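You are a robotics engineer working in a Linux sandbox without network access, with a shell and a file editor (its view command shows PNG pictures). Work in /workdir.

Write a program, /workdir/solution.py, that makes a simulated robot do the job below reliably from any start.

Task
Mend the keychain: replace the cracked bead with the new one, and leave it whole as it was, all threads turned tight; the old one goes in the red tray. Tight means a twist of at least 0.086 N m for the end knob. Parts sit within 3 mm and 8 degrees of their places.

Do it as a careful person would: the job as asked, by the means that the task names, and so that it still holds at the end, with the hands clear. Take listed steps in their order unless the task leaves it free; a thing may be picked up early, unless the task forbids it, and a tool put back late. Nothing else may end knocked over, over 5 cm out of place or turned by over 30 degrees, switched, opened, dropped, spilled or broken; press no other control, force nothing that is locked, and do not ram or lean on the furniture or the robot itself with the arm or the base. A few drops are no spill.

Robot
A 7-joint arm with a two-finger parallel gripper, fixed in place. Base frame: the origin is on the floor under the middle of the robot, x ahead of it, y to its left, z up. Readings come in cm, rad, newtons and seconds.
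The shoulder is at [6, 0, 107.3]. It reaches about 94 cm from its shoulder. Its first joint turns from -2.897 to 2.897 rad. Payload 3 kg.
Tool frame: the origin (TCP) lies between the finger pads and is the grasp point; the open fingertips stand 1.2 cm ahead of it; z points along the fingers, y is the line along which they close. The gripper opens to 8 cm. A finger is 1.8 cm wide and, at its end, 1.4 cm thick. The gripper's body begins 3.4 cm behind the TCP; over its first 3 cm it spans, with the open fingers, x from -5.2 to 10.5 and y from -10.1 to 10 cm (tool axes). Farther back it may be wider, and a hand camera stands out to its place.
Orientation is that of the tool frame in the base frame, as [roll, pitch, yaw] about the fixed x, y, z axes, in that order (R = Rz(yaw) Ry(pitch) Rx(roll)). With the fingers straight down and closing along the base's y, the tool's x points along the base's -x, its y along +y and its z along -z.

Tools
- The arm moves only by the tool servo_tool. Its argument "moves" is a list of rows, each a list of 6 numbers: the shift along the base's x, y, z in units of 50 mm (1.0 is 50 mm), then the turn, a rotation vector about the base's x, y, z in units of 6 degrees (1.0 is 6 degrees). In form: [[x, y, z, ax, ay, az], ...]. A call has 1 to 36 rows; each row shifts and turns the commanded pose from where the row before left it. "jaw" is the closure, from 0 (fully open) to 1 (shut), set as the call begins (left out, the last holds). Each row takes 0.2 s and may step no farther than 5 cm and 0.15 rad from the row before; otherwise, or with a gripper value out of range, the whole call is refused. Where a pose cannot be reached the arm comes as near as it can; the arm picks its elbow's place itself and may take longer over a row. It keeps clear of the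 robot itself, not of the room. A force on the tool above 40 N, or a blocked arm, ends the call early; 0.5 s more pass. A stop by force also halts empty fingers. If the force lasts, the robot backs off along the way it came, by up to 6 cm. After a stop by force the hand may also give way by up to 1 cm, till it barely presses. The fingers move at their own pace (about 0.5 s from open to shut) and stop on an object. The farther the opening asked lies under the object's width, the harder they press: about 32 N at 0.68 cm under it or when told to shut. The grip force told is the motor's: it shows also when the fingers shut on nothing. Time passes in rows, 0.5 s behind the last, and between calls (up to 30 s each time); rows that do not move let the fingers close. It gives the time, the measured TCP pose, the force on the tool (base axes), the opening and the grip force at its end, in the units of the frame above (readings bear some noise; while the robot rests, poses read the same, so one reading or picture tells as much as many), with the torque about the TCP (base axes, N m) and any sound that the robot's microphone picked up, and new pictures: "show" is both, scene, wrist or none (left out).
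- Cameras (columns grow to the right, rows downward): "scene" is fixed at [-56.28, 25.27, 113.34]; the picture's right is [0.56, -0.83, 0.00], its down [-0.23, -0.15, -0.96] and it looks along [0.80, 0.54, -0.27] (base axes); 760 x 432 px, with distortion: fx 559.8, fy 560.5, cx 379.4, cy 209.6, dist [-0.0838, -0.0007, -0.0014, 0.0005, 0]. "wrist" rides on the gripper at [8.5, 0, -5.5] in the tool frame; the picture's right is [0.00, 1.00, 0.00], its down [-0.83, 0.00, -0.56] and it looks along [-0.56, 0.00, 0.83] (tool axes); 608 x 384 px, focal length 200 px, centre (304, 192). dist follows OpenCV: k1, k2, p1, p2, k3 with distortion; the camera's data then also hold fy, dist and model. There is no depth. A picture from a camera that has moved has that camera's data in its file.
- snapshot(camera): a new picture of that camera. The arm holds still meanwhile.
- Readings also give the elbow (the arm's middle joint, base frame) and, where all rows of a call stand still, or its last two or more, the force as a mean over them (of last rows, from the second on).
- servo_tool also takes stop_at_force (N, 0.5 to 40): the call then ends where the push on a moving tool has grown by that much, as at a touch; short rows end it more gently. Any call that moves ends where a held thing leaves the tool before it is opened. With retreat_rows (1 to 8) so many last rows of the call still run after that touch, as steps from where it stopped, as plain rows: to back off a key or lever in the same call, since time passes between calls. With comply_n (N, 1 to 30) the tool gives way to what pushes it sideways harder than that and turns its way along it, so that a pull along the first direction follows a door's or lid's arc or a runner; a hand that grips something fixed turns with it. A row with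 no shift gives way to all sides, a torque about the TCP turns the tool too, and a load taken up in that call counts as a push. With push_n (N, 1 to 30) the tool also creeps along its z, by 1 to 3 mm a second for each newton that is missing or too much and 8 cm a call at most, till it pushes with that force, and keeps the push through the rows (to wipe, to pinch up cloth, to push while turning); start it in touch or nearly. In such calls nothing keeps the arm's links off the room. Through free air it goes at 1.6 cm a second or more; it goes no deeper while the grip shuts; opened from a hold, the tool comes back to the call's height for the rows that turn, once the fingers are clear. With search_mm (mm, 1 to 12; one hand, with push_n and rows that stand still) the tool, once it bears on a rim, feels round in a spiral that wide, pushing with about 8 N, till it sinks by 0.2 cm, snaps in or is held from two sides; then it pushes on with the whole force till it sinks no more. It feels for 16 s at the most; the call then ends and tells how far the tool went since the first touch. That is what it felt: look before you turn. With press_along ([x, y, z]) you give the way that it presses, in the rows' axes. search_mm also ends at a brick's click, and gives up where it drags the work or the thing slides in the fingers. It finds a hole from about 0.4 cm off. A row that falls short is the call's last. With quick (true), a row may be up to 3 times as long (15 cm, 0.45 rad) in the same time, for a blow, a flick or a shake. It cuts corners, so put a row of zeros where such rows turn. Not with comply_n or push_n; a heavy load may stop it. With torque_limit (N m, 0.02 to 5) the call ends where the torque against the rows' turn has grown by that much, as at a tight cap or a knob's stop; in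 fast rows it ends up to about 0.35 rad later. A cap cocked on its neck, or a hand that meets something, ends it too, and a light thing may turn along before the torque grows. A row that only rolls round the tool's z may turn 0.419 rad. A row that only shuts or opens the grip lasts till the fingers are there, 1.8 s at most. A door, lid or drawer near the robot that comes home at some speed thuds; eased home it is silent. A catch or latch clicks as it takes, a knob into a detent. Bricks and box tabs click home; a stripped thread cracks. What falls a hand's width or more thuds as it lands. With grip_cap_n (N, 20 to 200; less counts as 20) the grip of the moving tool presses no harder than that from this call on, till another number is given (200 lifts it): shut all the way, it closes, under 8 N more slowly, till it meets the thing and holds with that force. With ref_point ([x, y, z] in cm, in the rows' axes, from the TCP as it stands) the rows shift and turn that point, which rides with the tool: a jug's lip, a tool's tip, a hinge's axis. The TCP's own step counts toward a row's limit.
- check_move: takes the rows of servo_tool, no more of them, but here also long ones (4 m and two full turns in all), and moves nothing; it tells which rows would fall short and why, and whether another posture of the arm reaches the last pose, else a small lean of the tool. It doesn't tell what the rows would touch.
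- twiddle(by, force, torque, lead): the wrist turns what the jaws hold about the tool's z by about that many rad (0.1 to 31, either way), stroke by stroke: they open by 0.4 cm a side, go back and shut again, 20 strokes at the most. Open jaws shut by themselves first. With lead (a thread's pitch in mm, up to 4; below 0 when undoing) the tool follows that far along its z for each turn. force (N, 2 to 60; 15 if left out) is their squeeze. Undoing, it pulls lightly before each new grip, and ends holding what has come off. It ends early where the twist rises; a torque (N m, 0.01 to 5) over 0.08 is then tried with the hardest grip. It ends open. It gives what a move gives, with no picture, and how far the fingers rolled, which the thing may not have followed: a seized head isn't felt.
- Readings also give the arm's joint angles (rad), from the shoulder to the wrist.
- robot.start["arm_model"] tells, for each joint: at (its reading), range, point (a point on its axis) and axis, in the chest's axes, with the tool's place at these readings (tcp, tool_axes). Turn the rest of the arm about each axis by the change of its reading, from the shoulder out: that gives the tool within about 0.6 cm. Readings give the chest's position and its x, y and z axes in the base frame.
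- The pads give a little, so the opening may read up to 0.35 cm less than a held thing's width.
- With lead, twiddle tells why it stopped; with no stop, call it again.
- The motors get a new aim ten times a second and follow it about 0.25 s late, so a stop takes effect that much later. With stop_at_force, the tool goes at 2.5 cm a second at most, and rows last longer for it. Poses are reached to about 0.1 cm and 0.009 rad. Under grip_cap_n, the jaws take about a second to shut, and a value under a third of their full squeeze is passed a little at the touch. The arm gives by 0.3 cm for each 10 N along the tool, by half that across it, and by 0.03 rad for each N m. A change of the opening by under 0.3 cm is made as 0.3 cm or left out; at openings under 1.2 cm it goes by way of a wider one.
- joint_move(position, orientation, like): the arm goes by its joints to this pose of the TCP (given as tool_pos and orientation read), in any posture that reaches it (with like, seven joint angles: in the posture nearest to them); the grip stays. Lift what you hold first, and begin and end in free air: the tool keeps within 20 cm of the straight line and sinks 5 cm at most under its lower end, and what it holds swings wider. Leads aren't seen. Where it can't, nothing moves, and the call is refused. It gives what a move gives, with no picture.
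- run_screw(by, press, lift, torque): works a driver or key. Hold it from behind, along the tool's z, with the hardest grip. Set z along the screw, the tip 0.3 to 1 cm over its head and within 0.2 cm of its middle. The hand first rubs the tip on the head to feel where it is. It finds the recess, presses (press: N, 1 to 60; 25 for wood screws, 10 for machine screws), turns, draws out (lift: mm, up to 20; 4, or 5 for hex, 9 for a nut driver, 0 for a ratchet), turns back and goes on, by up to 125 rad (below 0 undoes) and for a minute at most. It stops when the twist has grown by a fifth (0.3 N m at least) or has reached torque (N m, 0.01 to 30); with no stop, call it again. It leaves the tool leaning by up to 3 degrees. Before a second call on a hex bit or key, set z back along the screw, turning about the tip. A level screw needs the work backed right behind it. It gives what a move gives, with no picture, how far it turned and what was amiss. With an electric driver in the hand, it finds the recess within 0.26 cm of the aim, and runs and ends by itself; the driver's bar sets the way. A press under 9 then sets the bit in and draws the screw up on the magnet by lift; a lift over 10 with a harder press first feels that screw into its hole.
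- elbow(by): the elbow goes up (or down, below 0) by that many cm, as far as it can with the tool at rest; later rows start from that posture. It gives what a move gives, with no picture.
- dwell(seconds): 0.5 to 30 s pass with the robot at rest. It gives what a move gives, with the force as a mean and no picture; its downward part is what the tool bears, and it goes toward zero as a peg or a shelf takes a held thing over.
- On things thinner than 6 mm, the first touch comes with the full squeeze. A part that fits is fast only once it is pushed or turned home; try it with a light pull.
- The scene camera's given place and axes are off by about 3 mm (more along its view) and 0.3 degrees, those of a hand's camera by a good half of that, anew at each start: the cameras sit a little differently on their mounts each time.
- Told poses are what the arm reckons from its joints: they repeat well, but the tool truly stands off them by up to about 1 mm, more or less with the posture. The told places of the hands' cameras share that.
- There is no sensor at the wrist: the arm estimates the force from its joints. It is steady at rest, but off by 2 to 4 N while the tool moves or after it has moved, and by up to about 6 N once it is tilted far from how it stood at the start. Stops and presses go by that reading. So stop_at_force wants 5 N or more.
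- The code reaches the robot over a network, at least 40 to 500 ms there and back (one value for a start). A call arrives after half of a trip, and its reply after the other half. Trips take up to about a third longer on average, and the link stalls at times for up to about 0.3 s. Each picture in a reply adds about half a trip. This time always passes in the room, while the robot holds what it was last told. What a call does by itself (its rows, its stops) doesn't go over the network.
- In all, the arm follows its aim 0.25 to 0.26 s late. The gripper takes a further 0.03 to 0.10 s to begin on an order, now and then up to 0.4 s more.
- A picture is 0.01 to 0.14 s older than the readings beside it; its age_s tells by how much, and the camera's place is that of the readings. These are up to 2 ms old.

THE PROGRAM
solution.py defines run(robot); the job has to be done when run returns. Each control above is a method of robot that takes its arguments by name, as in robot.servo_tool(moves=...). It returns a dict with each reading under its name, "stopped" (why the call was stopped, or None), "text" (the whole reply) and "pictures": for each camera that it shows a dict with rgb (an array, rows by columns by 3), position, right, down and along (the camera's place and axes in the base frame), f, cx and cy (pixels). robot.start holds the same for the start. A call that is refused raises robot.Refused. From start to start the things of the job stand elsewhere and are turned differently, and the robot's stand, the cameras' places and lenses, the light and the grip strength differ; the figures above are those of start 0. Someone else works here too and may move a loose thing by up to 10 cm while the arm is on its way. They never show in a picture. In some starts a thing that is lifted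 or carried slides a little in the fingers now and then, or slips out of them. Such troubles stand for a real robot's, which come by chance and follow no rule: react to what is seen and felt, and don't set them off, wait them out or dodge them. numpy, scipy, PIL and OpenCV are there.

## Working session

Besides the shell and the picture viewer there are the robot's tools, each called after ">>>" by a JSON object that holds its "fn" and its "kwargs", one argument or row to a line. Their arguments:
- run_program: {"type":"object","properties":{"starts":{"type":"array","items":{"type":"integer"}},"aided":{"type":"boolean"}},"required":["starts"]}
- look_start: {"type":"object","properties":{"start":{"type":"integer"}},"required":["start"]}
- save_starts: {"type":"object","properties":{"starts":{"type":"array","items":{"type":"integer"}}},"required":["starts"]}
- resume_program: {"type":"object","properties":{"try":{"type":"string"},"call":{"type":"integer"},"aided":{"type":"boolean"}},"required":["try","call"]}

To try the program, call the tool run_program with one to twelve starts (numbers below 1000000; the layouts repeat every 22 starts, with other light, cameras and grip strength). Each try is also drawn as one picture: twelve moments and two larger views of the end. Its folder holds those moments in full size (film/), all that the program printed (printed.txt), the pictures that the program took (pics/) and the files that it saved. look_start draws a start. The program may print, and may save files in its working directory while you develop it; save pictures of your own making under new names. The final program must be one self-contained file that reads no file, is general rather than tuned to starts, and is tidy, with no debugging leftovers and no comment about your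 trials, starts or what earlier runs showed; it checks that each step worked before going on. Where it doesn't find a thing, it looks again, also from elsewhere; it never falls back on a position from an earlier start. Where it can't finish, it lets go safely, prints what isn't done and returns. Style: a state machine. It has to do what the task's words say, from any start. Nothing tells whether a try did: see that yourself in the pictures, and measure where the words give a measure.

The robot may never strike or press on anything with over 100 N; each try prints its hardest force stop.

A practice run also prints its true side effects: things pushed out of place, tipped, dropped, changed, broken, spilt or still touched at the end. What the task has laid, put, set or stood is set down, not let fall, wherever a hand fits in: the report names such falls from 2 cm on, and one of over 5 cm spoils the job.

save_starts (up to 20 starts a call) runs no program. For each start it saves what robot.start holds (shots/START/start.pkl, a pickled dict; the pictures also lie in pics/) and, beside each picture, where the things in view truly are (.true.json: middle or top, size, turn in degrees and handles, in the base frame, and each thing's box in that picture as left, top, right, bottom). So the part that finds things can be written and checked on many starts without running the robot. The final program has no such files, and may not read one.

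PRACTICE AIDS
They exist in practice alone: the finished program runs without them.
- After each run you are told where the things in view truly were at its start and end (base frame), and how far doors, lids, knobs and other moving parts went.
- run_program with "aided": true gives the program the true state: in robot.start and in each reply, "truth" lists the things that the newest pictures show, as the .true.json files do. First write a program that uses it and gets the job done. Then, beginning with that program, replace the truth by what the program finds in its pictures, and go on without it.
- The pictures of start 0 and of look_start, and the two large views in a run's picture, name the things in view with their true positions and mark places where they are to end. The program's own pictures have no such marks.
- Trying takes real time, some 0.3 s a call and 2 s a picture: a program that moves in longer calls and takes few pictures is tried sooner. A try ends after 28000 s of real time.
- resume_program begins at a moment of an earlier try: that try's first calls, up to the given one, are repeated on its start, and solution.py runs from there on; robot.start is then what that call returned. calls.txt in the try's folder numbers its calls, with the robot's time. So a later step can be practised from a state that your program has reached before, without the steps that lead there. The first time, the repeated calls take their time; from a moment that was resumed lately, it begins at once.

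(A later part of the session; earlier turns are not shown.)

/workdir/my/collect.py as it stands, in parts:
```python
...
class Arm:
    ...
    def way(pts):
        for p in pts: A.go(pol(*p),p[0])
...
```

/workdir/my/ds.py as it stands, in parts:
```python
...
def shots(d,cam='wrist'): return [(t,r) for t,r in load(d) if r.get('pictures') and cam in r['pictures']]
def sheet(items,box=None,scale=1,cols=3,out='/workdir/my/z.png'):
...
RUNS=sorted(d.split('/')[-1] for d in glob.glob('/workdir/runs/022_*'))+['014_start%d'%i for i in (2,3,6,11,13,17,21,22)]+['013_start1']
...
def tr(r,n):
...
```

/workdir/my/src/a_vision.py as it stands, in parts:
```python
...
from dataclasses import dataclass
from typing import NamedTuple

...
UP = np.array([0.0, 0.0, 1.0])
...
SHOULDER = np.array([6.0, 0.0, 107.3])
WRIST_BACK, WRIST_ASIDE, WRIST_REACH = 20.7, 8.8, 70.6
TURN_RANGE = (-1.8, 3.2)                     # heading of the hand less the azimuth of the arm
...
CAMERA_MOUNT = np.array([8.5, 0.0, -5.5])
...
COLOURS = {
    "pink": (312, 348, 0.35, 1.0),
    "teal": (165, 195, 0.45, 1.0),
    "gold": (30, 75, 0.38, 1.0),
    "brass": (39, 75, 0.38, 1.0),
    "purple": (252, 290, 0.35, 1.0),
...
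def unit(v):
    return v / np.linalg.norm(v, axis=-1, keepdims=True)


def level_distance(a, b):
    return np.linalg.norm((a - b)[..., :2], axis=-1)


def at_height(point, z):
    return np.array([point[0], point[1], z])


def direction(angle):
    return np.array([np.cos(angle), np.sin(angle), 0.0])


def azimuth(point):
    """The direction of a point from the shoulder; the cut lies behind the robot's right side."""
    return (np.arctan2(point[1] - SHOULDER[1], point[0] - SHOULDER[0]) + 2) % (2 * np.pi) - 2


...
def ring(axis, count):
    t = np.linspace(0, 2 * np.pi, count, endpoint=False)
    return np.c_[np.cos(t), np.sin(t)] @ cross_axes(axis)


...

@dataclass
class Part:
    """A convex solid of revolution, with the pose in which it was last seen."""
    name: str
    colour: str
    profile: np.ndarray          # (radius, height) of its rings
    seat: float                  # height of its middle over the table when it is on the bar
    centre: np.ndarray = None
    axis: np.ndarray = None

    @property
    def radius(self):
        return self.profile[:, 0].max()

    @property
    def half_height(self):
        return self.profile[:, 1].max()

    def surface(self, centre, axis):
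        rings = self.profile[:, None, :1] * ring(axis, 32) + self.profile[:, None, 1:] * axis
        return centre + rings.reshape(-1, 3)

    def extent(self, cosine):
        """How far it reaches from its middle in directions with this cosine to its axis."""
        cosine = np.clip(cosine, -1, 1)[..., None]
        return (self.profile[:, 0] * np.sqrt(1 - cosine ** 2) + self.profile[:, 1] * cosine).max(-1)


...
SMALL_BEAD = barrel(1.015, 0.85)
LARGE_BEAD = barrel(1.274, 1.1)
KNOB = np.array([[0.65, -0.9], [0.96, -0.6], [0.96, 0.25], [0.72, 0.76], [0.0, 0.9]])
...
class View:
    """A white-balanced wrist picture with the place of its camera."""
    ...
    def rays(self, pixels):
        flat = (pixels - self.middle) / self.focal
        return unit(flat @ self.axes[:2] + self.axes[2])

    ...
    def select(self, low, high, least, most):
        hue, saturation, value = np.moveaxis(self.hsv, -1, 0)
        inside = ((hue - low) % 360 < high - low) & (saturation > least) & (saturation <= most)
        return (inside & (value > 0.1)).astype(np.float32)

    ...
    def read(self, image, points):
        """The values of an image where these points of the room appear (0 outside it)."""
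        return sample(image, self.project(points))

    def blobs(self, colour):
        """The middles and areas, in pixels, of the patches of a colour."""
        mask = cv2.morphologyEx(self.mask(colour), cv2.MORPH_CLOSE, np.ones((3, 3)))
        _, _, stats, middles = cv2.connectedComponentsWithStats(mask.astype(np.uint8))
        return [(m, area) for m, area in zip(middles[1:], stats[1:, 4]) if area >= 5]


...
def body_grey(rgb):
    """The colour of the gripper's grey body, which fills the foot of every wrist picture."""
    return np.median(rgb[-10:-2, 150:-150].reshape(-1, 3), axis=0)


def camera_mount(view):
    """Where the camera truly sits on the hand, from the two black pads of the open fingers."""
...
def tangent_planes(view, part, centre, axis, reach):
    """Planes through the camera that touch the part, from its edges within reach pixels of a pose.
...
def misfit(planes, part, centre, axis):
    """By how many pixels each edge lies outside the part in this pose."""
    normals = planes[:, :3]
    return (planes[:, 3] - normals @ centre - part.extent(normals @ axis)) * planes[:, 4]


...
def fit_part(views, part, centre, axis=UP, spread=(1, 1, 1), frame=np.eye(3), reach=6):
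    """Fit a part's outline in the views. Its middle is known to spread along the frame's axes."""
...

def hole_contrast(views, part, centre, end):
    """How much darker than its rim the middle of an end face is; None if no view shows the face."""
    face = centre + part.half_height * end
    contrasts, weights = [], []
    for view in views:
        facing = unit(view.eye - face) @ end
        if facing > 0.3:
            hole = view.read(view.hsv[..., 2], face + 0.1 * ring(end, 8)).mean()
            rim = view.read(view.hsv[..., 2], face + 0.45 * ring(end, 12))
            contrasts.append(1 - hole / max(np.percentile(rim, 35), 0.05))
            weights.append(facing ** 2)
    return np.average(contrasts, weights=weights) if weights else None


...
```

View /workdir/my/z.png

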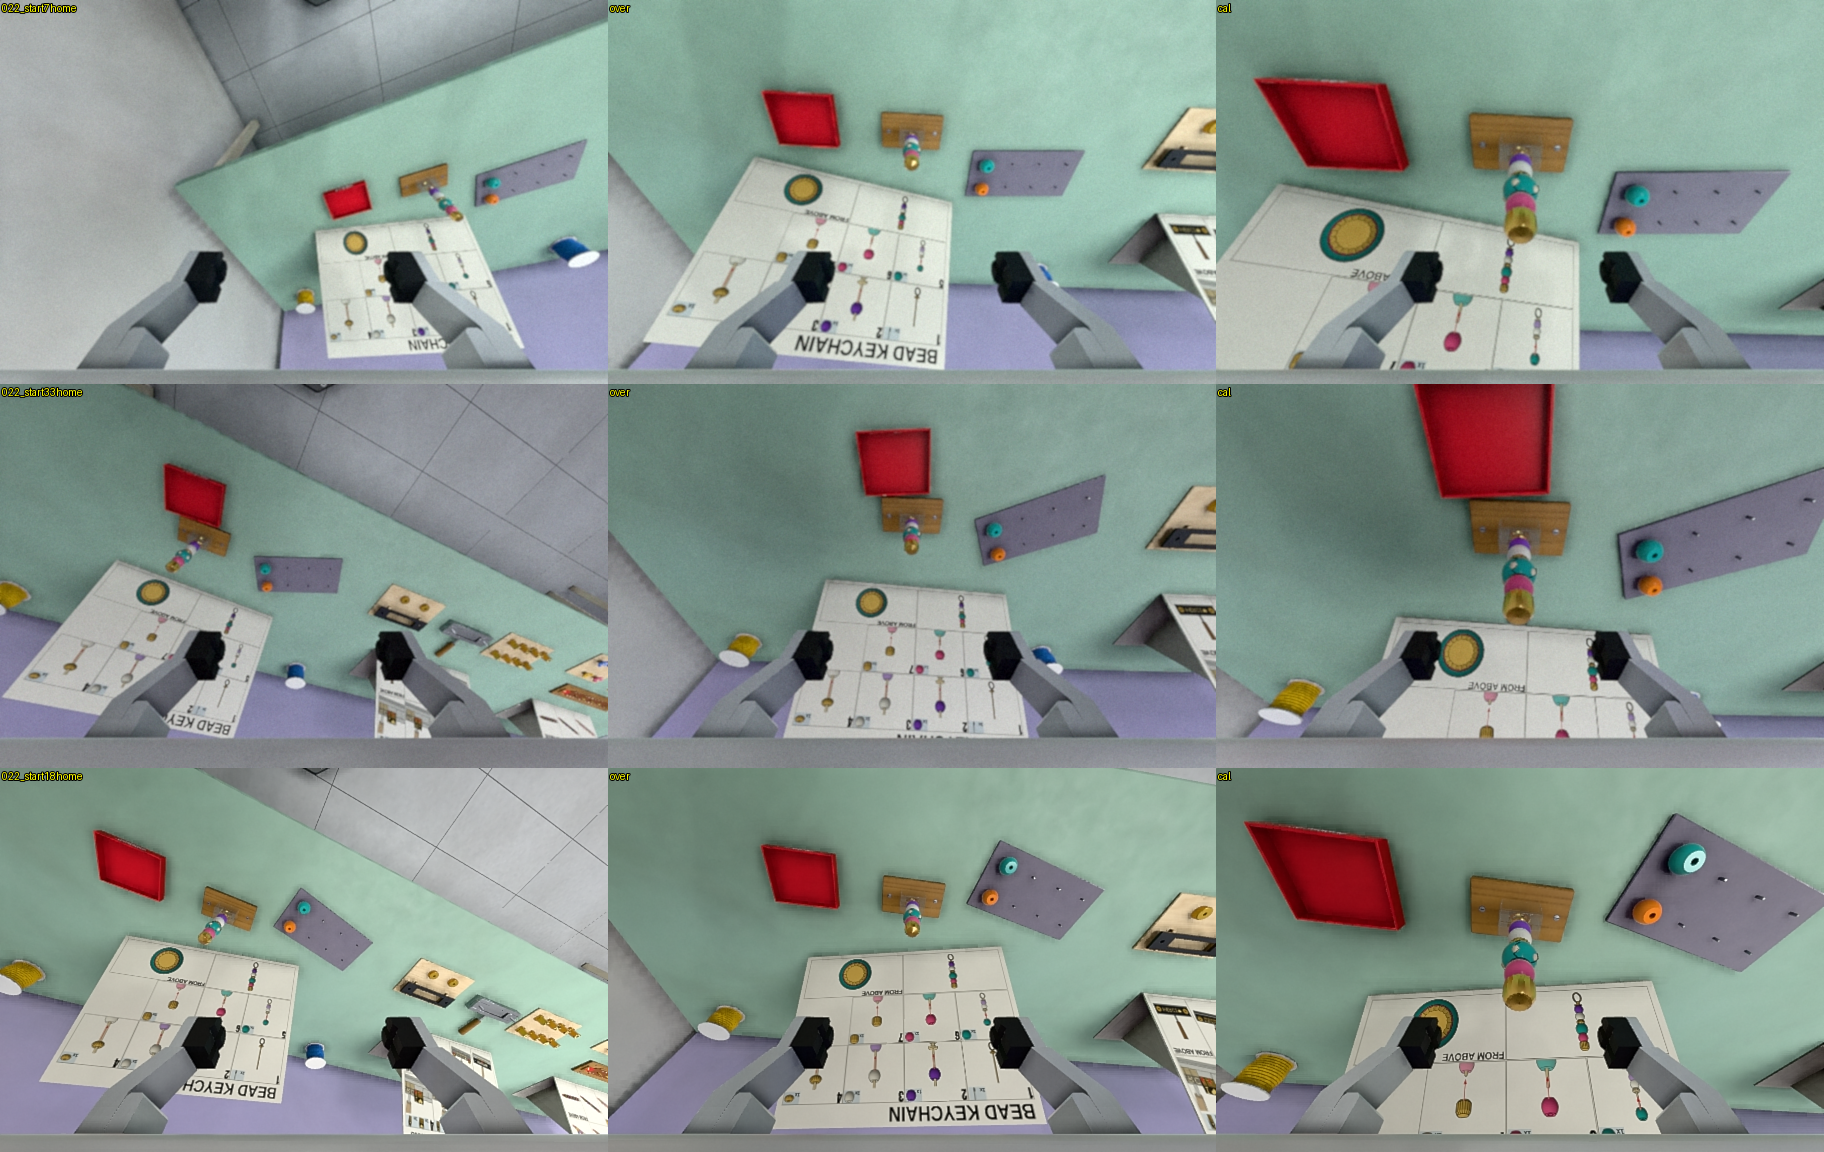

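```bash
cd /workdir/runs; for d in 009_start0 010_start0 011_start0 012_start0; do echo == $d; ls $d | tr '\n' ' '; cat $d/printed.txt 2>/dev/null | cut -c1-200 | tail -25; cat $d/notes.txt 2>/dev/null | cut -c1-200 | tail -25; done; grep -H '!' 01[34]*/notes.txt 022*/notes.txt 013*/printed.txt 2>/dev/null | grep -v 'touch \| tw \| on ' | cut -c1-170
```

```text
== 009_start0
calls.txt film film.png log.pkl pics printed.txt solution.py 0.06 [0.05, -0.15, -0.16] None   > fingers rolled: 0.035 ; strokes: 2 ; stopped: the twist at the wrist rose to the torque asked for
    [('end ', [2.0, 71.5, 87.8], -126.0, 0), ('keyc', [2.0, 71.5, 81.3], -2.0, 0)] 0
0.09 [-0.02, 0.0, -0.21] None   > fingers rolled: 0.035 ; strokes: 2 ; stopped: the twist at the wrist rose to the torque asked for
    [('end ', [2.0, 71.5, 87.8], -133.0, 0), ('keyc', [2.0, 71.5, 81.3], -2.0, 0)] 0
0.12 [0.07, -0.05, -0.04] None   > fingers rolled: 0.035 ; strokes: 2 ; stopped: the twist at the wrist rose to the torque asked for
    [('end ', [2.0, 71.5, 87.8], -136.0, 0), ('keyc', [2.0, 71.5, 81.3], -4.0, 0)] 0
0.15 [0.12, -0.01, -0.12] None   > fingers rolled: 0.646 ; strokes: 2 ; stopped: the twist at the wrist rose to the torque asked for
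    [('end ', [2.0, 71.5, 87.8], -134.0, 0), ('keyc', [2.0, 71.5, 81.3], -1.0, 0)] 0
0.18 [0.13, -0.05, -0.11] None   > fingers rolled: 0.803 ; strokes: 2 ; stopped: the twist at the wrist rose to the torque asked for
    [('end ', [2.0, 71.5, 87.8], -134.0, 0), ('keyc', [2.0, 71.5, 81.3], -1.0, 0)] 0
0.22 [0.11, -0.08, -0.22] None   > fingers rolled: 1.047 ; strokes: 2 ; stopped: the grip shut on nothing
    [('end ', [-0.2, 71.0, 87.7], -137.0, 12), ('keyc', [1.1, 71.3, 81.5], 0.0, 12)] 0
0.26 [0.11, -0.09, -0.21] None   > fingers rolled: 0.0 ; strokes: 0 ; stopped: the jaws are shut, and hold nothing
    [('end ', [-0.2, 71.0, 87.7], -137.0, 12), ('keyc', [1.1, 71.3, 81.5], 0.0, 12)] 0
0.3 [0.11, -0.1, -0.21] None   > fingers rolled: 0.0 ; strokes: 0 ; stopped: the jaws are shut, and hold nothing
    [('end ', [-0.2, 71.0, 87.7], -137.0, 12), ('keyc', [1.1, 71.3, 81.5], 0.0, 12)] 0
0.35 [0.11, -0.08, -0.21] None   > fingers rolled: 0.0 ; strokes: 0 ; stopped: the jaws are shut, and hold nothing
    [('end ', [-0.2, 71.0, 87.7], -137.0, 12), ('keyc', [1.1, 71.3, 81.5], 0.0, 12)] 0
0.4 [0.1, -0.09, -0.21] None   > fingers rolled: 0.0 ; strokes: 0 ; stopped: the jaws are shut, and hold nothing
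    [('end ', [-0.2, 71.0, 87.7], -137.0, 12), ('keyc', [1.1, 71.3, 81.5], 0.0, 12)] 0
0.5 [0.1, -0.11, -0.22] None   > fingers rolled: 0.0 ; strokes: 0 ; stopped: the jaws are shut, and hold nothing
    [('end ', [-0.2, 71.0, 87.7], -137.0, 12), ('keyc', [1.1, 71.3, 81.5], 0.0, 12)] 0
== 010_start0
calls.txt film film.png log.pkl pics printed.txt solution.py go t 276.1 p [1.88, 71.52, 87.9] o [3.142, -0.003, -1.426] F [-0.3, 1.4, -1.3] T [-0.04, -0.14, -0.11] gap 2.98 0.1 stop None
shut t 277.3 p [2.0, 71.51, 87.88] o [3.14, -0.003, -1.426] F [-0.2, -0.2, -0.7] T [0.03, -0.08, -0.12] gap 1.86 32.5 stop None
(-117.0, -1.0, -116.0, [2.0, 71.5, 87.8], 0)
undone (-58.0, 4.0, -62.0, [1.9, 71.5, 87.8], 0) -0.27
0.02 (-59.0, 2.0, -61.0, [2.0, 71.5, 87.8], 0) -0.19 -23.1 1.86 32.0 stopped in row 2: the torque grew by the amount asked; the commanded pose is now the measu
undone (1.0, 4.0, -3.0, [1.9, 71.5, 87.8], 0) -0.01
0.04 (-85.0, -4.0, -81.0, [2.0, 71.5, 87.8], 0) -0.09 -49.2 1.86 31.7 
undone (-25.0, 4.0, -29.0, [1.9, 71.5, 87.8], 0) -0.39
0.06 (-27.0, 2.0, -29.0, [2.0, 71.5, 87.8], 0) -0.27 8.7 1.86 31.6 stopped in row 3: the torque grew by the amount asked; the commanded pose is now the measu
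undone (33.0, 4.0, 29.0, [2.0, 71.5, 87.8], 0) -0.14
0.09 (-48.0, -3.0, -45.0, [2.0, 71.5, 87.8], 0) -0.15 -12.4 1.86 31.9 stopped in row 35: the torque grew by the amount asked; the commanded pose is now the meas
undone (12.0, 4.0, 8.0, [1.9, 71.5, 87.8], 0) -0.14
0.12 (4.0, -2.0, 6.0, [1.9, 71.5, 87.8], 0) -0.04 39.4 1.86 32.0 stopped in row 5: the torque grew by the amount asked; the commanded pose is now the measu
undone (64.0, 4.0, 60.0, [1.9, 71.5, 87.8], 0) -0.25
0.15 (62.0, 2.0, 60.0, [1.9, 71.5, 87.8], 0) -0.1 97.6 1.86 31.6 stopped in row 3: the torque grew by the amount asked; the commanded pose is now the measu
== 011_start0
calls.txt film film.png log.pkl pics printed.txt solution.py 0.02 from -52.0 to (-57.0, -2.0, -55.0, [2.0, 71.5, 87.8], 0) None 0.035 2 the twist at the wrist rose to -0.34
0.04 from 18.0 to (-86.0, -1.0, -85.0, [2.1, 71.6, 87.8], 0) None 1.728 3 the twist at the wrist rose to -1.026
0.06 from -14.0 to (-99.0, -1.0, -98.0, [2.0, 71.5, 87.8], 0) None 1.117 3 the twist at the wrist rose to -1.738
0.08 from -24.0 to (-106.0, 0.0, -106.0, [2.1, 71.5, 87.8], 0) None 1.239 3 the twist at the wrist rose to -1.857
0.09 from -31.0 to (-110.0, 0.0, -110.0, [2.0, 71.5, 87.8], 0) None 1.623 3 the twist at the wrist rose to -1.897
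0.1 from -36.0 to (-116.0, 0.0, -116.0, [2.0, 71.5, 87.8], 0) None 1.728 3 the twist at the wrist rose to -2.023
0.12 from -51.0 to (-108.0, -1.0, -107.0, [1.9, 71.5, 87.8], 0) None 1.431 2 the twist at the wrist rose to -0.623
0.14 from -35.0 to (-127.0, -2.0, -125.0, [2.0, 71.5, 87.8], 0) None 1.501 3 the twist at the wrist rose to -2.236
0.16 from -53.0 to (-147.0, -2.0, -145.0, [2.0, 71.5, 87.8], 0) None 1.868 3 the twist at the wrist rose to -1.353
0.18 from -89.0 to (-124.0, -2.0, -122.0, [1.9, 71.5, 87.8], 0) None 0.663 2 the twist at the wrist rose to -0.304
0.2 from -51.0 to (-147.0, -2.0, -145.0, [2.0, 71.5, 87.8], 0) None 1.972 3 the twist at the wrist rose to -2.625
== 012_start0
calls.txt film film.png log.pkl pics printed.txt solution.py 0.09 from 90.0 to -8.0 None 1.606 3 the twist at the wrist rose to -2.047
0.09 from 56.0 to -1.0 None 1.082 2 the twist at the wrist rose to -0.662
0.09 from 72.0 to -14.0 None 1.501 3 the twist at the wrist rose to -2.147
0.13 from 56.0 to -33.0 None 1.606 3 the twist at the wrist rose to -2.028
0.13 from 18.0 to -8.0 None 0.489 2 the twist at the wrist rose to -0.333
0.13 from 57.0 to -38.0 None 1.623 3 the twist at the wrist rose to -1.995
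0.17 from 19.0 to -18.0 None 0.663 2 the twist at the wrist rose to -0.335
0.17 from 56.0 to -30.0 None 3.002 2  3.072
0.17 from 44.0 to -38.0 None 1.484 3 the twist at the wrist rose to -2.051
-41 (-39.0, [2.1, 71.4, 87.8], 1) 0.0 1.85 None None
-50 (-42.0, [2.0, 71.3, 87.8], 1) 0.09 1.85 None None
-59 (-50.0, [2.0, 71.3, 87.8], 1) 0.26 1.85 None None
-69 (-55.0, [2.0, 71.3, 87.8], 1) -0.02 1.9 None None
-79 (-56.0, [1.9, 71.3, 87.8], 1) 0.07 1.91 None None
-89 (-56.0, [2.0, 71.3, 87.8], 1) 0.04 1.86 None None
-98 (-55.0, [1.9, 71.4, 87.8], 1) 0.1 1.85 None None
-108 (-58.0, [1.9, 71.5, 87.8], 0) -0.01 1.88 None None
-117 (-58.0, [1.9, 71.4, 87.8], 0) 0.04 1.91 None None
-127 (-57.0, [2.0, 71.5, 87.8], 0) -0.27 1.87 None None
-136 (-58.0, [1.9, 71.5, 87.8], 0) 0.02 1.85 None None
-146 (-59.0, [2.0, 71.4, 87.8], 0) 0.11 1.9 None None
-156 (-59.0, [2.0, 71.5, 87.8], 0) -0.09 1.91 None None
-166 (-59.0, [2.0, 71.5, 87.8], 0) -0.22 1.85 None None
-175 (-59.0, [2.0, 71.5, 87.8], 0) 0.03 1.85 None None
176 (-59.0, [2.0, 71.4, 87.8], 0) 0.04 1.9 None None
014_start13/notes.txt:  ! held pink 195.5 stopped in row 7: the held thing left the tool; the commanded pose is now the measured one []
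014_start2/notes.txt:  ! go 0.9 stopped in row 1: the arm was blocked (arm near the robot's body); the commanded pose is now the measured one []
014_start2/notes.txt:  ! low pink 140.8 stopped in row 5: the held thing left the tool; the commanded pose is now the measured one []
014_start6/notes.txt:  ! held new bead 235.5 stopped in row 4: the held thing left the tool; the commanded pose is now the measured one []
022_start18/notes.txt:  ! carry new bead 212.0 stopped in row 4: the held thing left the tool; the commanded pose is now the measured one []
022_start29/notes.txt:  ! low cracked bead 183.2 stopped in row 6: the held thing left the tool; the commanded pose is now the measured one []
022_start29/notes.txt:  ! carry new bead 204.7 stopped in row 9: the held thing left the tool; the commanded pose is now the measured one []
```

```bash
cd /workdir/my/src; python - <<'E'
s=open('a_vision.py').read()
i=s.index('def hole_contrast'); 
s=s[:i]+'''def likeliest(views, part, places):
    """The place at which the views agree best on a patch of the part's colour and size."""
    votes = 1.0
    for view in views:
        size = view.focal * part.radius / np.linalg.norm(places.mean(0) - view.eye)
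        mask = view.mask("brass" if part.colour == "gold" else part.colour)
        votes = votes * (0.05 + view.read(cv2.GaussianBlur(mask, (0, 0), 0.5 * size), places))
    return places[np.argmax(votes)]


def grid(middle, spans, step):
    steps = [np.arange(-span, span + step / 2, step) for span in spans]
    return middle + np.stack(np.meshgrid(*steps), -1).reshape(-1, 3)


def hole_evidence(views, part, centre, ends):
    """For each direction: above 0 if an end face there would show a hole, below 0 if none."""
    faces = centre + part.half_height * ends
    rings = np.array([ring(end, 12) for end in ends])
    total, weight = 0.0, 0.1
    for view in views:
        facing = np.maximum((unit(view.eye - faces) * ends).sum(1) - 0.25, 0) ** 2
        hole = view.read(view.hsv[..., 2], faces[:, None] + 0.12 * rings).mean(1)
        rim = np.percentile(view.read(view.hsv[..., 2], faces[:, None] + 0.47 * rings), 30, axis=1)
        total = total + facing * (np.clip(1 - hole / np.maximum(rim, 0.05), -0.1, 0.6) - 0.2)
        weight = weight + facing
    return total / weight


def fit_loose_part(views, part, centre):
    """Find a part that may lie any way up, from its outlines and its hole."""
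    rests = [(tilt, turn) for tilt in part.rests
             for turn in np.linspace(0, 2 * np.pi, 1 + int(72 * np.sin(tilt)), endpoint=False)]
    axes = np.array([np.sin(tilt) * direction(turn) + np.cos(tilt) * UP for tilt, turn in rests])
    seen = fit_part(views, part, centre)
    for _ in range(2):
        planes = np.vstack([tangent_planes(v, part, seen.centre, seen.axis, 3) for v in views])
        if len(planes) < 20:
            break
        slopes = planes[:, :3] * planes[:, 4:]
        costs = []
        for axis in axes:
            errors = misfit(planes, part, seen.centre, axis)
            weighted = slopes / (1 + errors[:, None] ** 2)
            errors -= slopes @ np.linalg.solve(weighted.T @ slopes + np.eye(3), weighted.T @ errors)
            costs.append(np.log1p((errors / 0.5) ** 2).mean())
        below, above = (hole_evidence(views, part, seen.centre, end * axes) for end in (-1, 1))
        holes = below + (above if part.reversible else -above)
        seen = fit_part(views, part, seen.centre, axes[np.argmin(costs - 0.4 * holes)], reach=3)
    return seen


def chipped_share(views, part, centre):
    """The share of a bead's face that shows the pale colour of chipped spots."""
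    shares = []
    for view in views:
        disc = np.vstack([r * ring(unit(centre - view.eye), 40) for r in np.linspace(0.3, 0.8, 6)])
        shares.append(view.read(view.mask("chip"), centre + part.radius * disc).mean())
    return np.mean(shares)


def find_keychain(views, pink, others):
    """The foot of the bar: under a pink patch that has the other parts' colours in line with it."""
    best, foot = 0.3, None
    for view in views:
        for pixel, _ in view.blobs(pink.colour):
            feet = view.eye + np.outer(np.arange(10, 90, 0.2), view.rays(pixel)) - pink.seat * UP
            votes = [np.mean([v.read(v.mask(part.colour), feet + part.seat * UP + shift)
                              for shift in grid(0, (0.3, 0.3, 0), 0.6) for v in views], axis=0)
                     for part in (pink, *others)]
            score = np.prod(votes, axis=0) ** (1 / len(votes))
            if score.max() > best:
                best, foot = score.max(), feet[score.argmax()]
    return foot
'''
s=s.replace('''    def surface(self, centre, axis):''','''    @property
    def reversible(self):
        return self.profile[-1, 0] > 0

    @property
    def rests(self):
        """The tilts at which it can lie."""
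        return np.radians([0, 45, 58, 74, 90] + ([] if self.reversible else [106, 122, 135, 180]))

    def surface(self, centre, axis):''')
s=s.replace('@dataclass\n','@dataclass(eq=False)\n')
open('a_vision.py','w').write(s)
E
cat > b_terrain.py <<'E'


# ---------------------------------------------------------------------------------------------
# Poses of the hand, and the room that it needs
# ---------------------------------------------------------------------------------------------

class Pose(NamedTuple):
    """The hand looks down, its camera faces along the heading, and a pitch lifts the camera."""
    position: np.ndarray
    heading: float
    pitch: float = 0.0

    @property
    def rotation(self):
        c, s = np.cos(self.pitch), np.sin(self.pitch)
        ahead = direction(self.heading)
        return np.array([s * UP - c * ahead, (-ahead[1], ahead[0], 0), -c * UP - s * ahead]).T

    def at(self, position):
        return self._replace(position=position)

    def raised(self, by):
        return self.at(self.position + by * UP)

    def toward(self, other, share):
        return Pose(*(a + share * (b - a) for a, b in zip(self, other)))

    def wrist(self):
        """Where the arm's last link but one turns."""
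        along, outward = self.rotation[:, 2], direction(azimuth(self.position))
        aside = unit(outward - (outward @ along) * along)
        return self.position - WRIST_BACK * along - WRIST_ASIDE * aside

    def reachable(self):
        turn = self.heading - azimuth(self.position)
        return (TURN_RANGE[0] <= turn <= TURN_RANGE[1]
                and np.linalg.norm(self.wrist() - SHOULDER) < WRIST_REACH)


def headings(point, step):
    """The headings that the wrist allows at a point."""
    return azimuth(point) + np.arange(TURN_RANGE[0] + 0.1, TURN_RANGE[1], step)


def slab(xs, ys, z):
    spread = [np.linspace(*span, 2 + int(np.ptp(span) / 1.5)) for span in (xs, ys)]
    return np.stack(np.meshgrid(*spread, z), -1).reshape(-1, 3)


HAND_BODY = np.vstack([
    slab((-2.2, 2.2), (-10.1, 10.1), -3.4), slab((-3.2, 3.2), (-10.1, 10.1), -5.5),
    slab((-5.2, -2.2), (-3, 3), -4.4), slab((7, 9.5), (-1.6, 1.6), -4.8),
    slab((3.2, 10.9), (-1.6, 1.6), -6.5), 4.4 * ring(UP, 20) - 10.3 * UP, 5.5 * ring(UP, 24) - 15.8 * UP])
WRIST_BALL = 9 * np.vstack([np.sin(t) * ring(UP, 24) - np.cos(t) * UP for t in (0.3, 0.7, 1.1, 1.5)])


def fingertips(gap):
    tip = np.vstack([slab((-0.9, 0.9), (gap / 2, gap / 2 + 1.4), 1.2),
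                     slab((-0.9, 0.9), (gap / 2, gap / 2 + 2.6), -1.2)])
    return np.vstack([tip, tip * (1, -1, 1)])


# ---------------------------------------------------------------------------------------------
# The table and what stands on it
# ---------------------------------------------------------------------------------------------

CELL, SPAN = 0.5, 50.0
LEVELS = {"table": 0.0, "red": 0.4, "board": 0.6, "wood": 1.2}     # things known by their colour
TRAY_RIM, SMALL_THING, CARD_SLOPE = 1.8, 3.0, 2.0
KEYCHAIN_RADIUS, KEYCHAIN_TOP = 1.8, 14.7
FINGER_ROW = 245                 # the fingers show in a picture from this row down


def patches(mask):
    """The connected patches of a mask, the largest first."""
    labels, count = ndimage.label(mask)
    sizes = np.bincount(labels.ravel(), minlength=count + 1)[1:]
    return (labels == 1 + k for k in np.argsort(-sizes))


class Terrain:
    """A height map around the keychain. Its first index runs away from the robot."""

    def __init__(self, foot, view):
        self.foot = foot
        ahead = direction(azimuth(foot))
        self.frame = np.array([ahead, np.cross(UP, ahead)])
        steps = np.arange(-SPAN, SPAN + CELL / 2, CELL)
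        self.points = foot + np.stack(np.meshgrid(steps, steps, indexing="ij"), -1) @ self.frame
        around = view.read(view.hsv, foot + np.vstack([r * ring(UP, 60) for r in (6, 8, 10, 12)]))
        near = np.abs(around[:, None, 0] - around[:, 0]) < 8
        hue, saturation, _ = np.median(around[near[near.sum(1).argmax()]], axis=0)
        self.table_colour = (hue - 20, hue + 20, 0.5 * saturation, 2.2 * saturation)
        self.level = np.full(self.points.shape[:2], np.inf)

    def cells(self, points):
        index = np.rint(((points - self.foot) @ self.frame.T + SPAN) / CELL).astype(int)
        return tuple(np.moveaxis(np.clip(index, 0, len(self.level) - 1), -1, 0))

    def update(self, views, afresh=False):
        """A cell is as low as the lowest known thing that one of the views sees on it."""
        level = np.full_like(self.level, np.inf)
        for view in views:
            for colour, height in LEVELS.items():
                mask = view.select(*COLOURS.get(colour, self.table_colour))
                mask[FINGER_ROW:] = 0
                seen = view.read(mask, self.points + height * UP) > 0.6
                seen = ndimage.binary_opening(seen, np.ones((3, 3)))
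                level[seen] = np.minimum(level[seen], height)
        self.level = level if afresh else np.where(np.isfinite(level), level, self.level)
        self.derive()

    def occupy(self, part):
        self.level[level_distance(self.points, part.centre) < part.radius + 0.2] = np.inf
        self.derive()

    def derive(self):
        level = self.level.copy()
        for patch in islice(patches(level == LEVELS["board"]), 3):
            if patch.sum() * CELL ** 2 > 450:          # a wall of the board's colour
                level[patch] = np.inf
        low = next(patches(ndimage.binary_closing(np.isfinite(level), np.ones((3, 3)))), False)
        seams = ndimage.grey_dilation(np.where(np.isfinite(level), level, 0), 3)
        height = np.where(low, np.where(np.isfinite(level), level, seams), SMALL_THING)
        tray = height == LEVELS["red"]
        height[tray & ~ndimage.binary_erosion(tray, iterations=3)] = TRAY_RIM
        self.low, self.bare = low, height == 0
        # Large unknown things are taken to rise like the leaning card, from their near edge on.
        in_front = np.cumsum(low, axis=0) == 0
        large = ndimage.binary_opening(~low, np.ones((8, 8)), border_value=1) & ~in_front
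        ramp = np.zeros_like(height)
        for row in range(1, len(ramp)):
            ramp[row] = (ramp[row - 1] + CARD_SLOPE * CELL) * large[row]
        height = np.where(in_front, 0, np.maximum(height, np.minimum(ramp, 27)))
        height[level_distance(self.points, self.foot) < KEYCHAIN_RADIUS] = KEYCHAIN_TOP
        self.fine = self.foot[2] + height
        self.coarse = cv2.dilate(self.fine, cv2.getStructuringElement(cv2.MORPH_ELLIPSE, (7, 7)))
        self.elbow_room = CELL * ndimage.distance_transform_edt(self.bare)
        self.edge_room = CELL * ndimage.distance_transform_edt(~in_front)

    def floor(self, pose, offsets, heights):
        """The lowest height of the TCP at which points at these offsets clear the heights."""
        return (heights[self.cells(pose.position + offsets)] - offsets[:, 2]).max()

    def body_floor(self, pose):
        offsets = np.vstack([HAND_BODY @ pose.rotation.T, pose.wrist() - pose.position + WRIST_BALL])
        return self.floor(pose, offsets, self.coarse)

    def finger_floor(self, pose, gap):
        return self.floor(pose, fingertips(gap) @ pose.rotation.T, self.fine)

    def safe_height(self, pose, gap):
        """The height from which on the hand, and what it may hold, can move about."""
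        nose = np.vstack([fingertips(gap), slab((-1, 1), (-gap / 2, gap / 2), 1.7)])
        return max(self.body_floor(pose), self.floor(pose, nose @ pose.rotation.T, self.coarse)) + 1.0

    def route(self, start, goal, gap):
        """Poses from start to goal that stay low, and rise over whatever is in the way."""
        count = 1 + int(max(level_distance(start.position, goal.position) / 2,
                            (abs(goal.heading - start.heading) + abs(goal.pitch - start.pitch)) / 0.13))
        poses = [start.toward(goal, k / count) for k in range(count + 1)]
        heights = np.array([self.safe_height(pose, gap) for pose in poses])
        heights = np.maximum(heights, min(start.position[2], goal.position[2]))
        heights = ndimage.maximum_filter1d(heights, 3)
        heights[[0, -1]] = np.maximum(heights[[0, -1]], (start.position[2], goal.position[2]))
        apart = np.abs(np.subtract.outer(range(count + 1), range(count + 1)))
        heights = (heights - 4.0 * apart).max(1)
        return [pose.at(at_height(pose.position, z)) for pose, z in zip(poses, heights)] + [goal]

    def in_sight(self, eye, point):
        line = point + np.linspace(2.5, np.linalg.norm(eye - point), 30)[:, None] * unit(eye - point)
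        return np.all(line[:, 2] > self.fine[self.cells(line)])

    def lies_free(self, point):
        """Whether mostly table or other low things surround a point."""
        return self.low[self.cells(point + 2.5 * ring(UP, 16))].mean() > 0.4

    def tray(self):
        """The middle of the red tray's floor, or None."""
        patch = next(patches(self.level == LEVELS["red"]), None)
        if patch is None or patch.sum() * CELL ** 2 < 40:
            return None
        return self.points[patch].mean(0) + LEVELS["red"] * UP
E
sed -i 's/^from typing import NamedTuple/from enum import Enum, auto\nfrom itertools import islice, product\nfrom typing import NamedTuple/' a_vision.py
cd /workdir; cat > my/ev.py <<'E'
import sys,glob; sys.path[:0]=['/workdir/my']
from ds import *
for f in sorted(glob.glob('/workdir/my/src/[a-d]_*.py')): exec(compile(open(f).read(),f,'exec'))
np.set_printoptions(precision=2,suppress=True,linewidth=190)
def mk(r,mount,gains): return View(r['pictures']['wrist'],np.array(r['tool_pos']),Rotation.from_euler('xyz',r['orientation']).as_matrix(),mount,gains)
def views(d,sel):
    S=shots(d); C=[r for t,r in S if t in('home','far','over')]
    w=np.median([body_grey(r['pictures']['wrist']['rgb']) for r in C],0); g=w.mean()/w
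    M=[camera_mount(mk(r,CAMERA_MOUNT,g)) for r in C]; m=np.median([x for x in M if x is not None],0)
    return [(t,r,mk(r,m,g)) for t,r in S if sel(t)]
P={'end knob':Part('knob','gold',KNOB,13.8),'pink':Part('pink','pink',SMALL_BEAD,12.05),'new bead':Part('new','teal',LARGE_BEAD,10.1),'cracked bead':Part('old','teal',LARGE_BEAD,10.1),'purple':Part('purple','purple',SMALL_BEAD,5.55)}
def hmap(T,mx=8):
    h=np.clip((T.fine-T.foot[2])/mx,0,1)**.5
    im=cv2.applyColorMap((h*255).astype(np.uint8),cv2.COLORMAP_TURBO)[...,::-1].copy(); im[T.edge_room==0]=255
    return im[::-1,::-1]
E
cat > my/t11.py <<'E'
from ev import *
import time
it=[]
for d in RUNS[:10]:
    V=views(d,lambda t:t in('home','over','cal'))
    k=np.array(tr(V[-1][1],'pink')['centre'])-12.05*UP
    t0=time.time()
    oth=[P['end knob'],P['cracked bead'],P['purple']]
    f1=find_keychain([V[0][2]],P['pink'],oth); f2=find_keychain([v for t,r,v in V if t=='over'],P['pink'],oth)
    t1=time.time()
    ov=[v for t,r,v in V if t=='over']
    T=Terrain(k,ov[2]); T.update(ov,True); t2=time.time()
    print(d,None if f1 is None else f1-k,f2-k,np.array(T.table_colour),T.tray()-tr(V[3][1],'red tray')['top'],'%.2f %.2f'%(t1-t0,t2-t1))
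    it.append((d,hmap(T)))
sheet(it,scale=1.8,cols=5)
E
python my/t11.py
```

```text
022_start15 [ 0.14 -0.43 -0.25] [ 0.02 -0.13 -0.82] [120.52 160.52   0.08   0.36] [ 0.64  0.21 -0.05] 0.06 0.06
022_start18 [-1.09 -0.37  0.68] [-0.33 -0.24 -0.8 ] [123.81 163.81   0.08   0.36] [ 0.43 -0.06 -0.05] 0.06 0.06
022_start19 [ 0.44 -0.98  0.56] [-0.06 -0.12 -0.74] [125.32 165.32   0.08   0.34] [ 0.44  0.29 -0.05] 0.06 0.06
022_start29 [0.24 0.06 0.03] [-0.18 -0.18 -0.53] [122.53 162.53   0.08   0.36] [ 0.24  0.15 -0.05] 0.07 0.06
022_start30 [ 0.34 -1.16  0.65] [ 0.07  0.05 -0.85] [123.76 163.76   0.09   0.38] [ 0.65  0.25 -0.05] 0.06 0.06
022_start32 [ 0.08  0.04 -0.7 ] [ 0.22  0.02 -0.95] [126.28 166.28   0.08   0.36] [ 0.44  0.19 -0.05] 0.06 0.06
022_start33 [-0.79 -0.23  0.45] [ 0.03  0.19 -0.89] [126.51 166.51   0.08   0.37] [ 0.3   0.17 -0.05] 0.06 0.06
022_start35 [-0.81 -0.42  0.39] [ 0.01 -0.13 -0.7 ] [125.13 165.13   0.09   0.38] [ 0.61 -0.14 -0.05] 0.06 0.06
022_start36 [ 0.31 -0.75  0.31] [-0.01 -0.14 -0.72] [120.51 160.51   0.08   0.37] [ 0.48  0.19 -0.05] 0.06 0.06
022_start7 [ 0.7  -1.06  0.72] [ 0.27 -0.07 -0.51] [128.31 168.31   0.07   0.32] [ 0.49  0.36 -0.05] 0.07 0.06
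```

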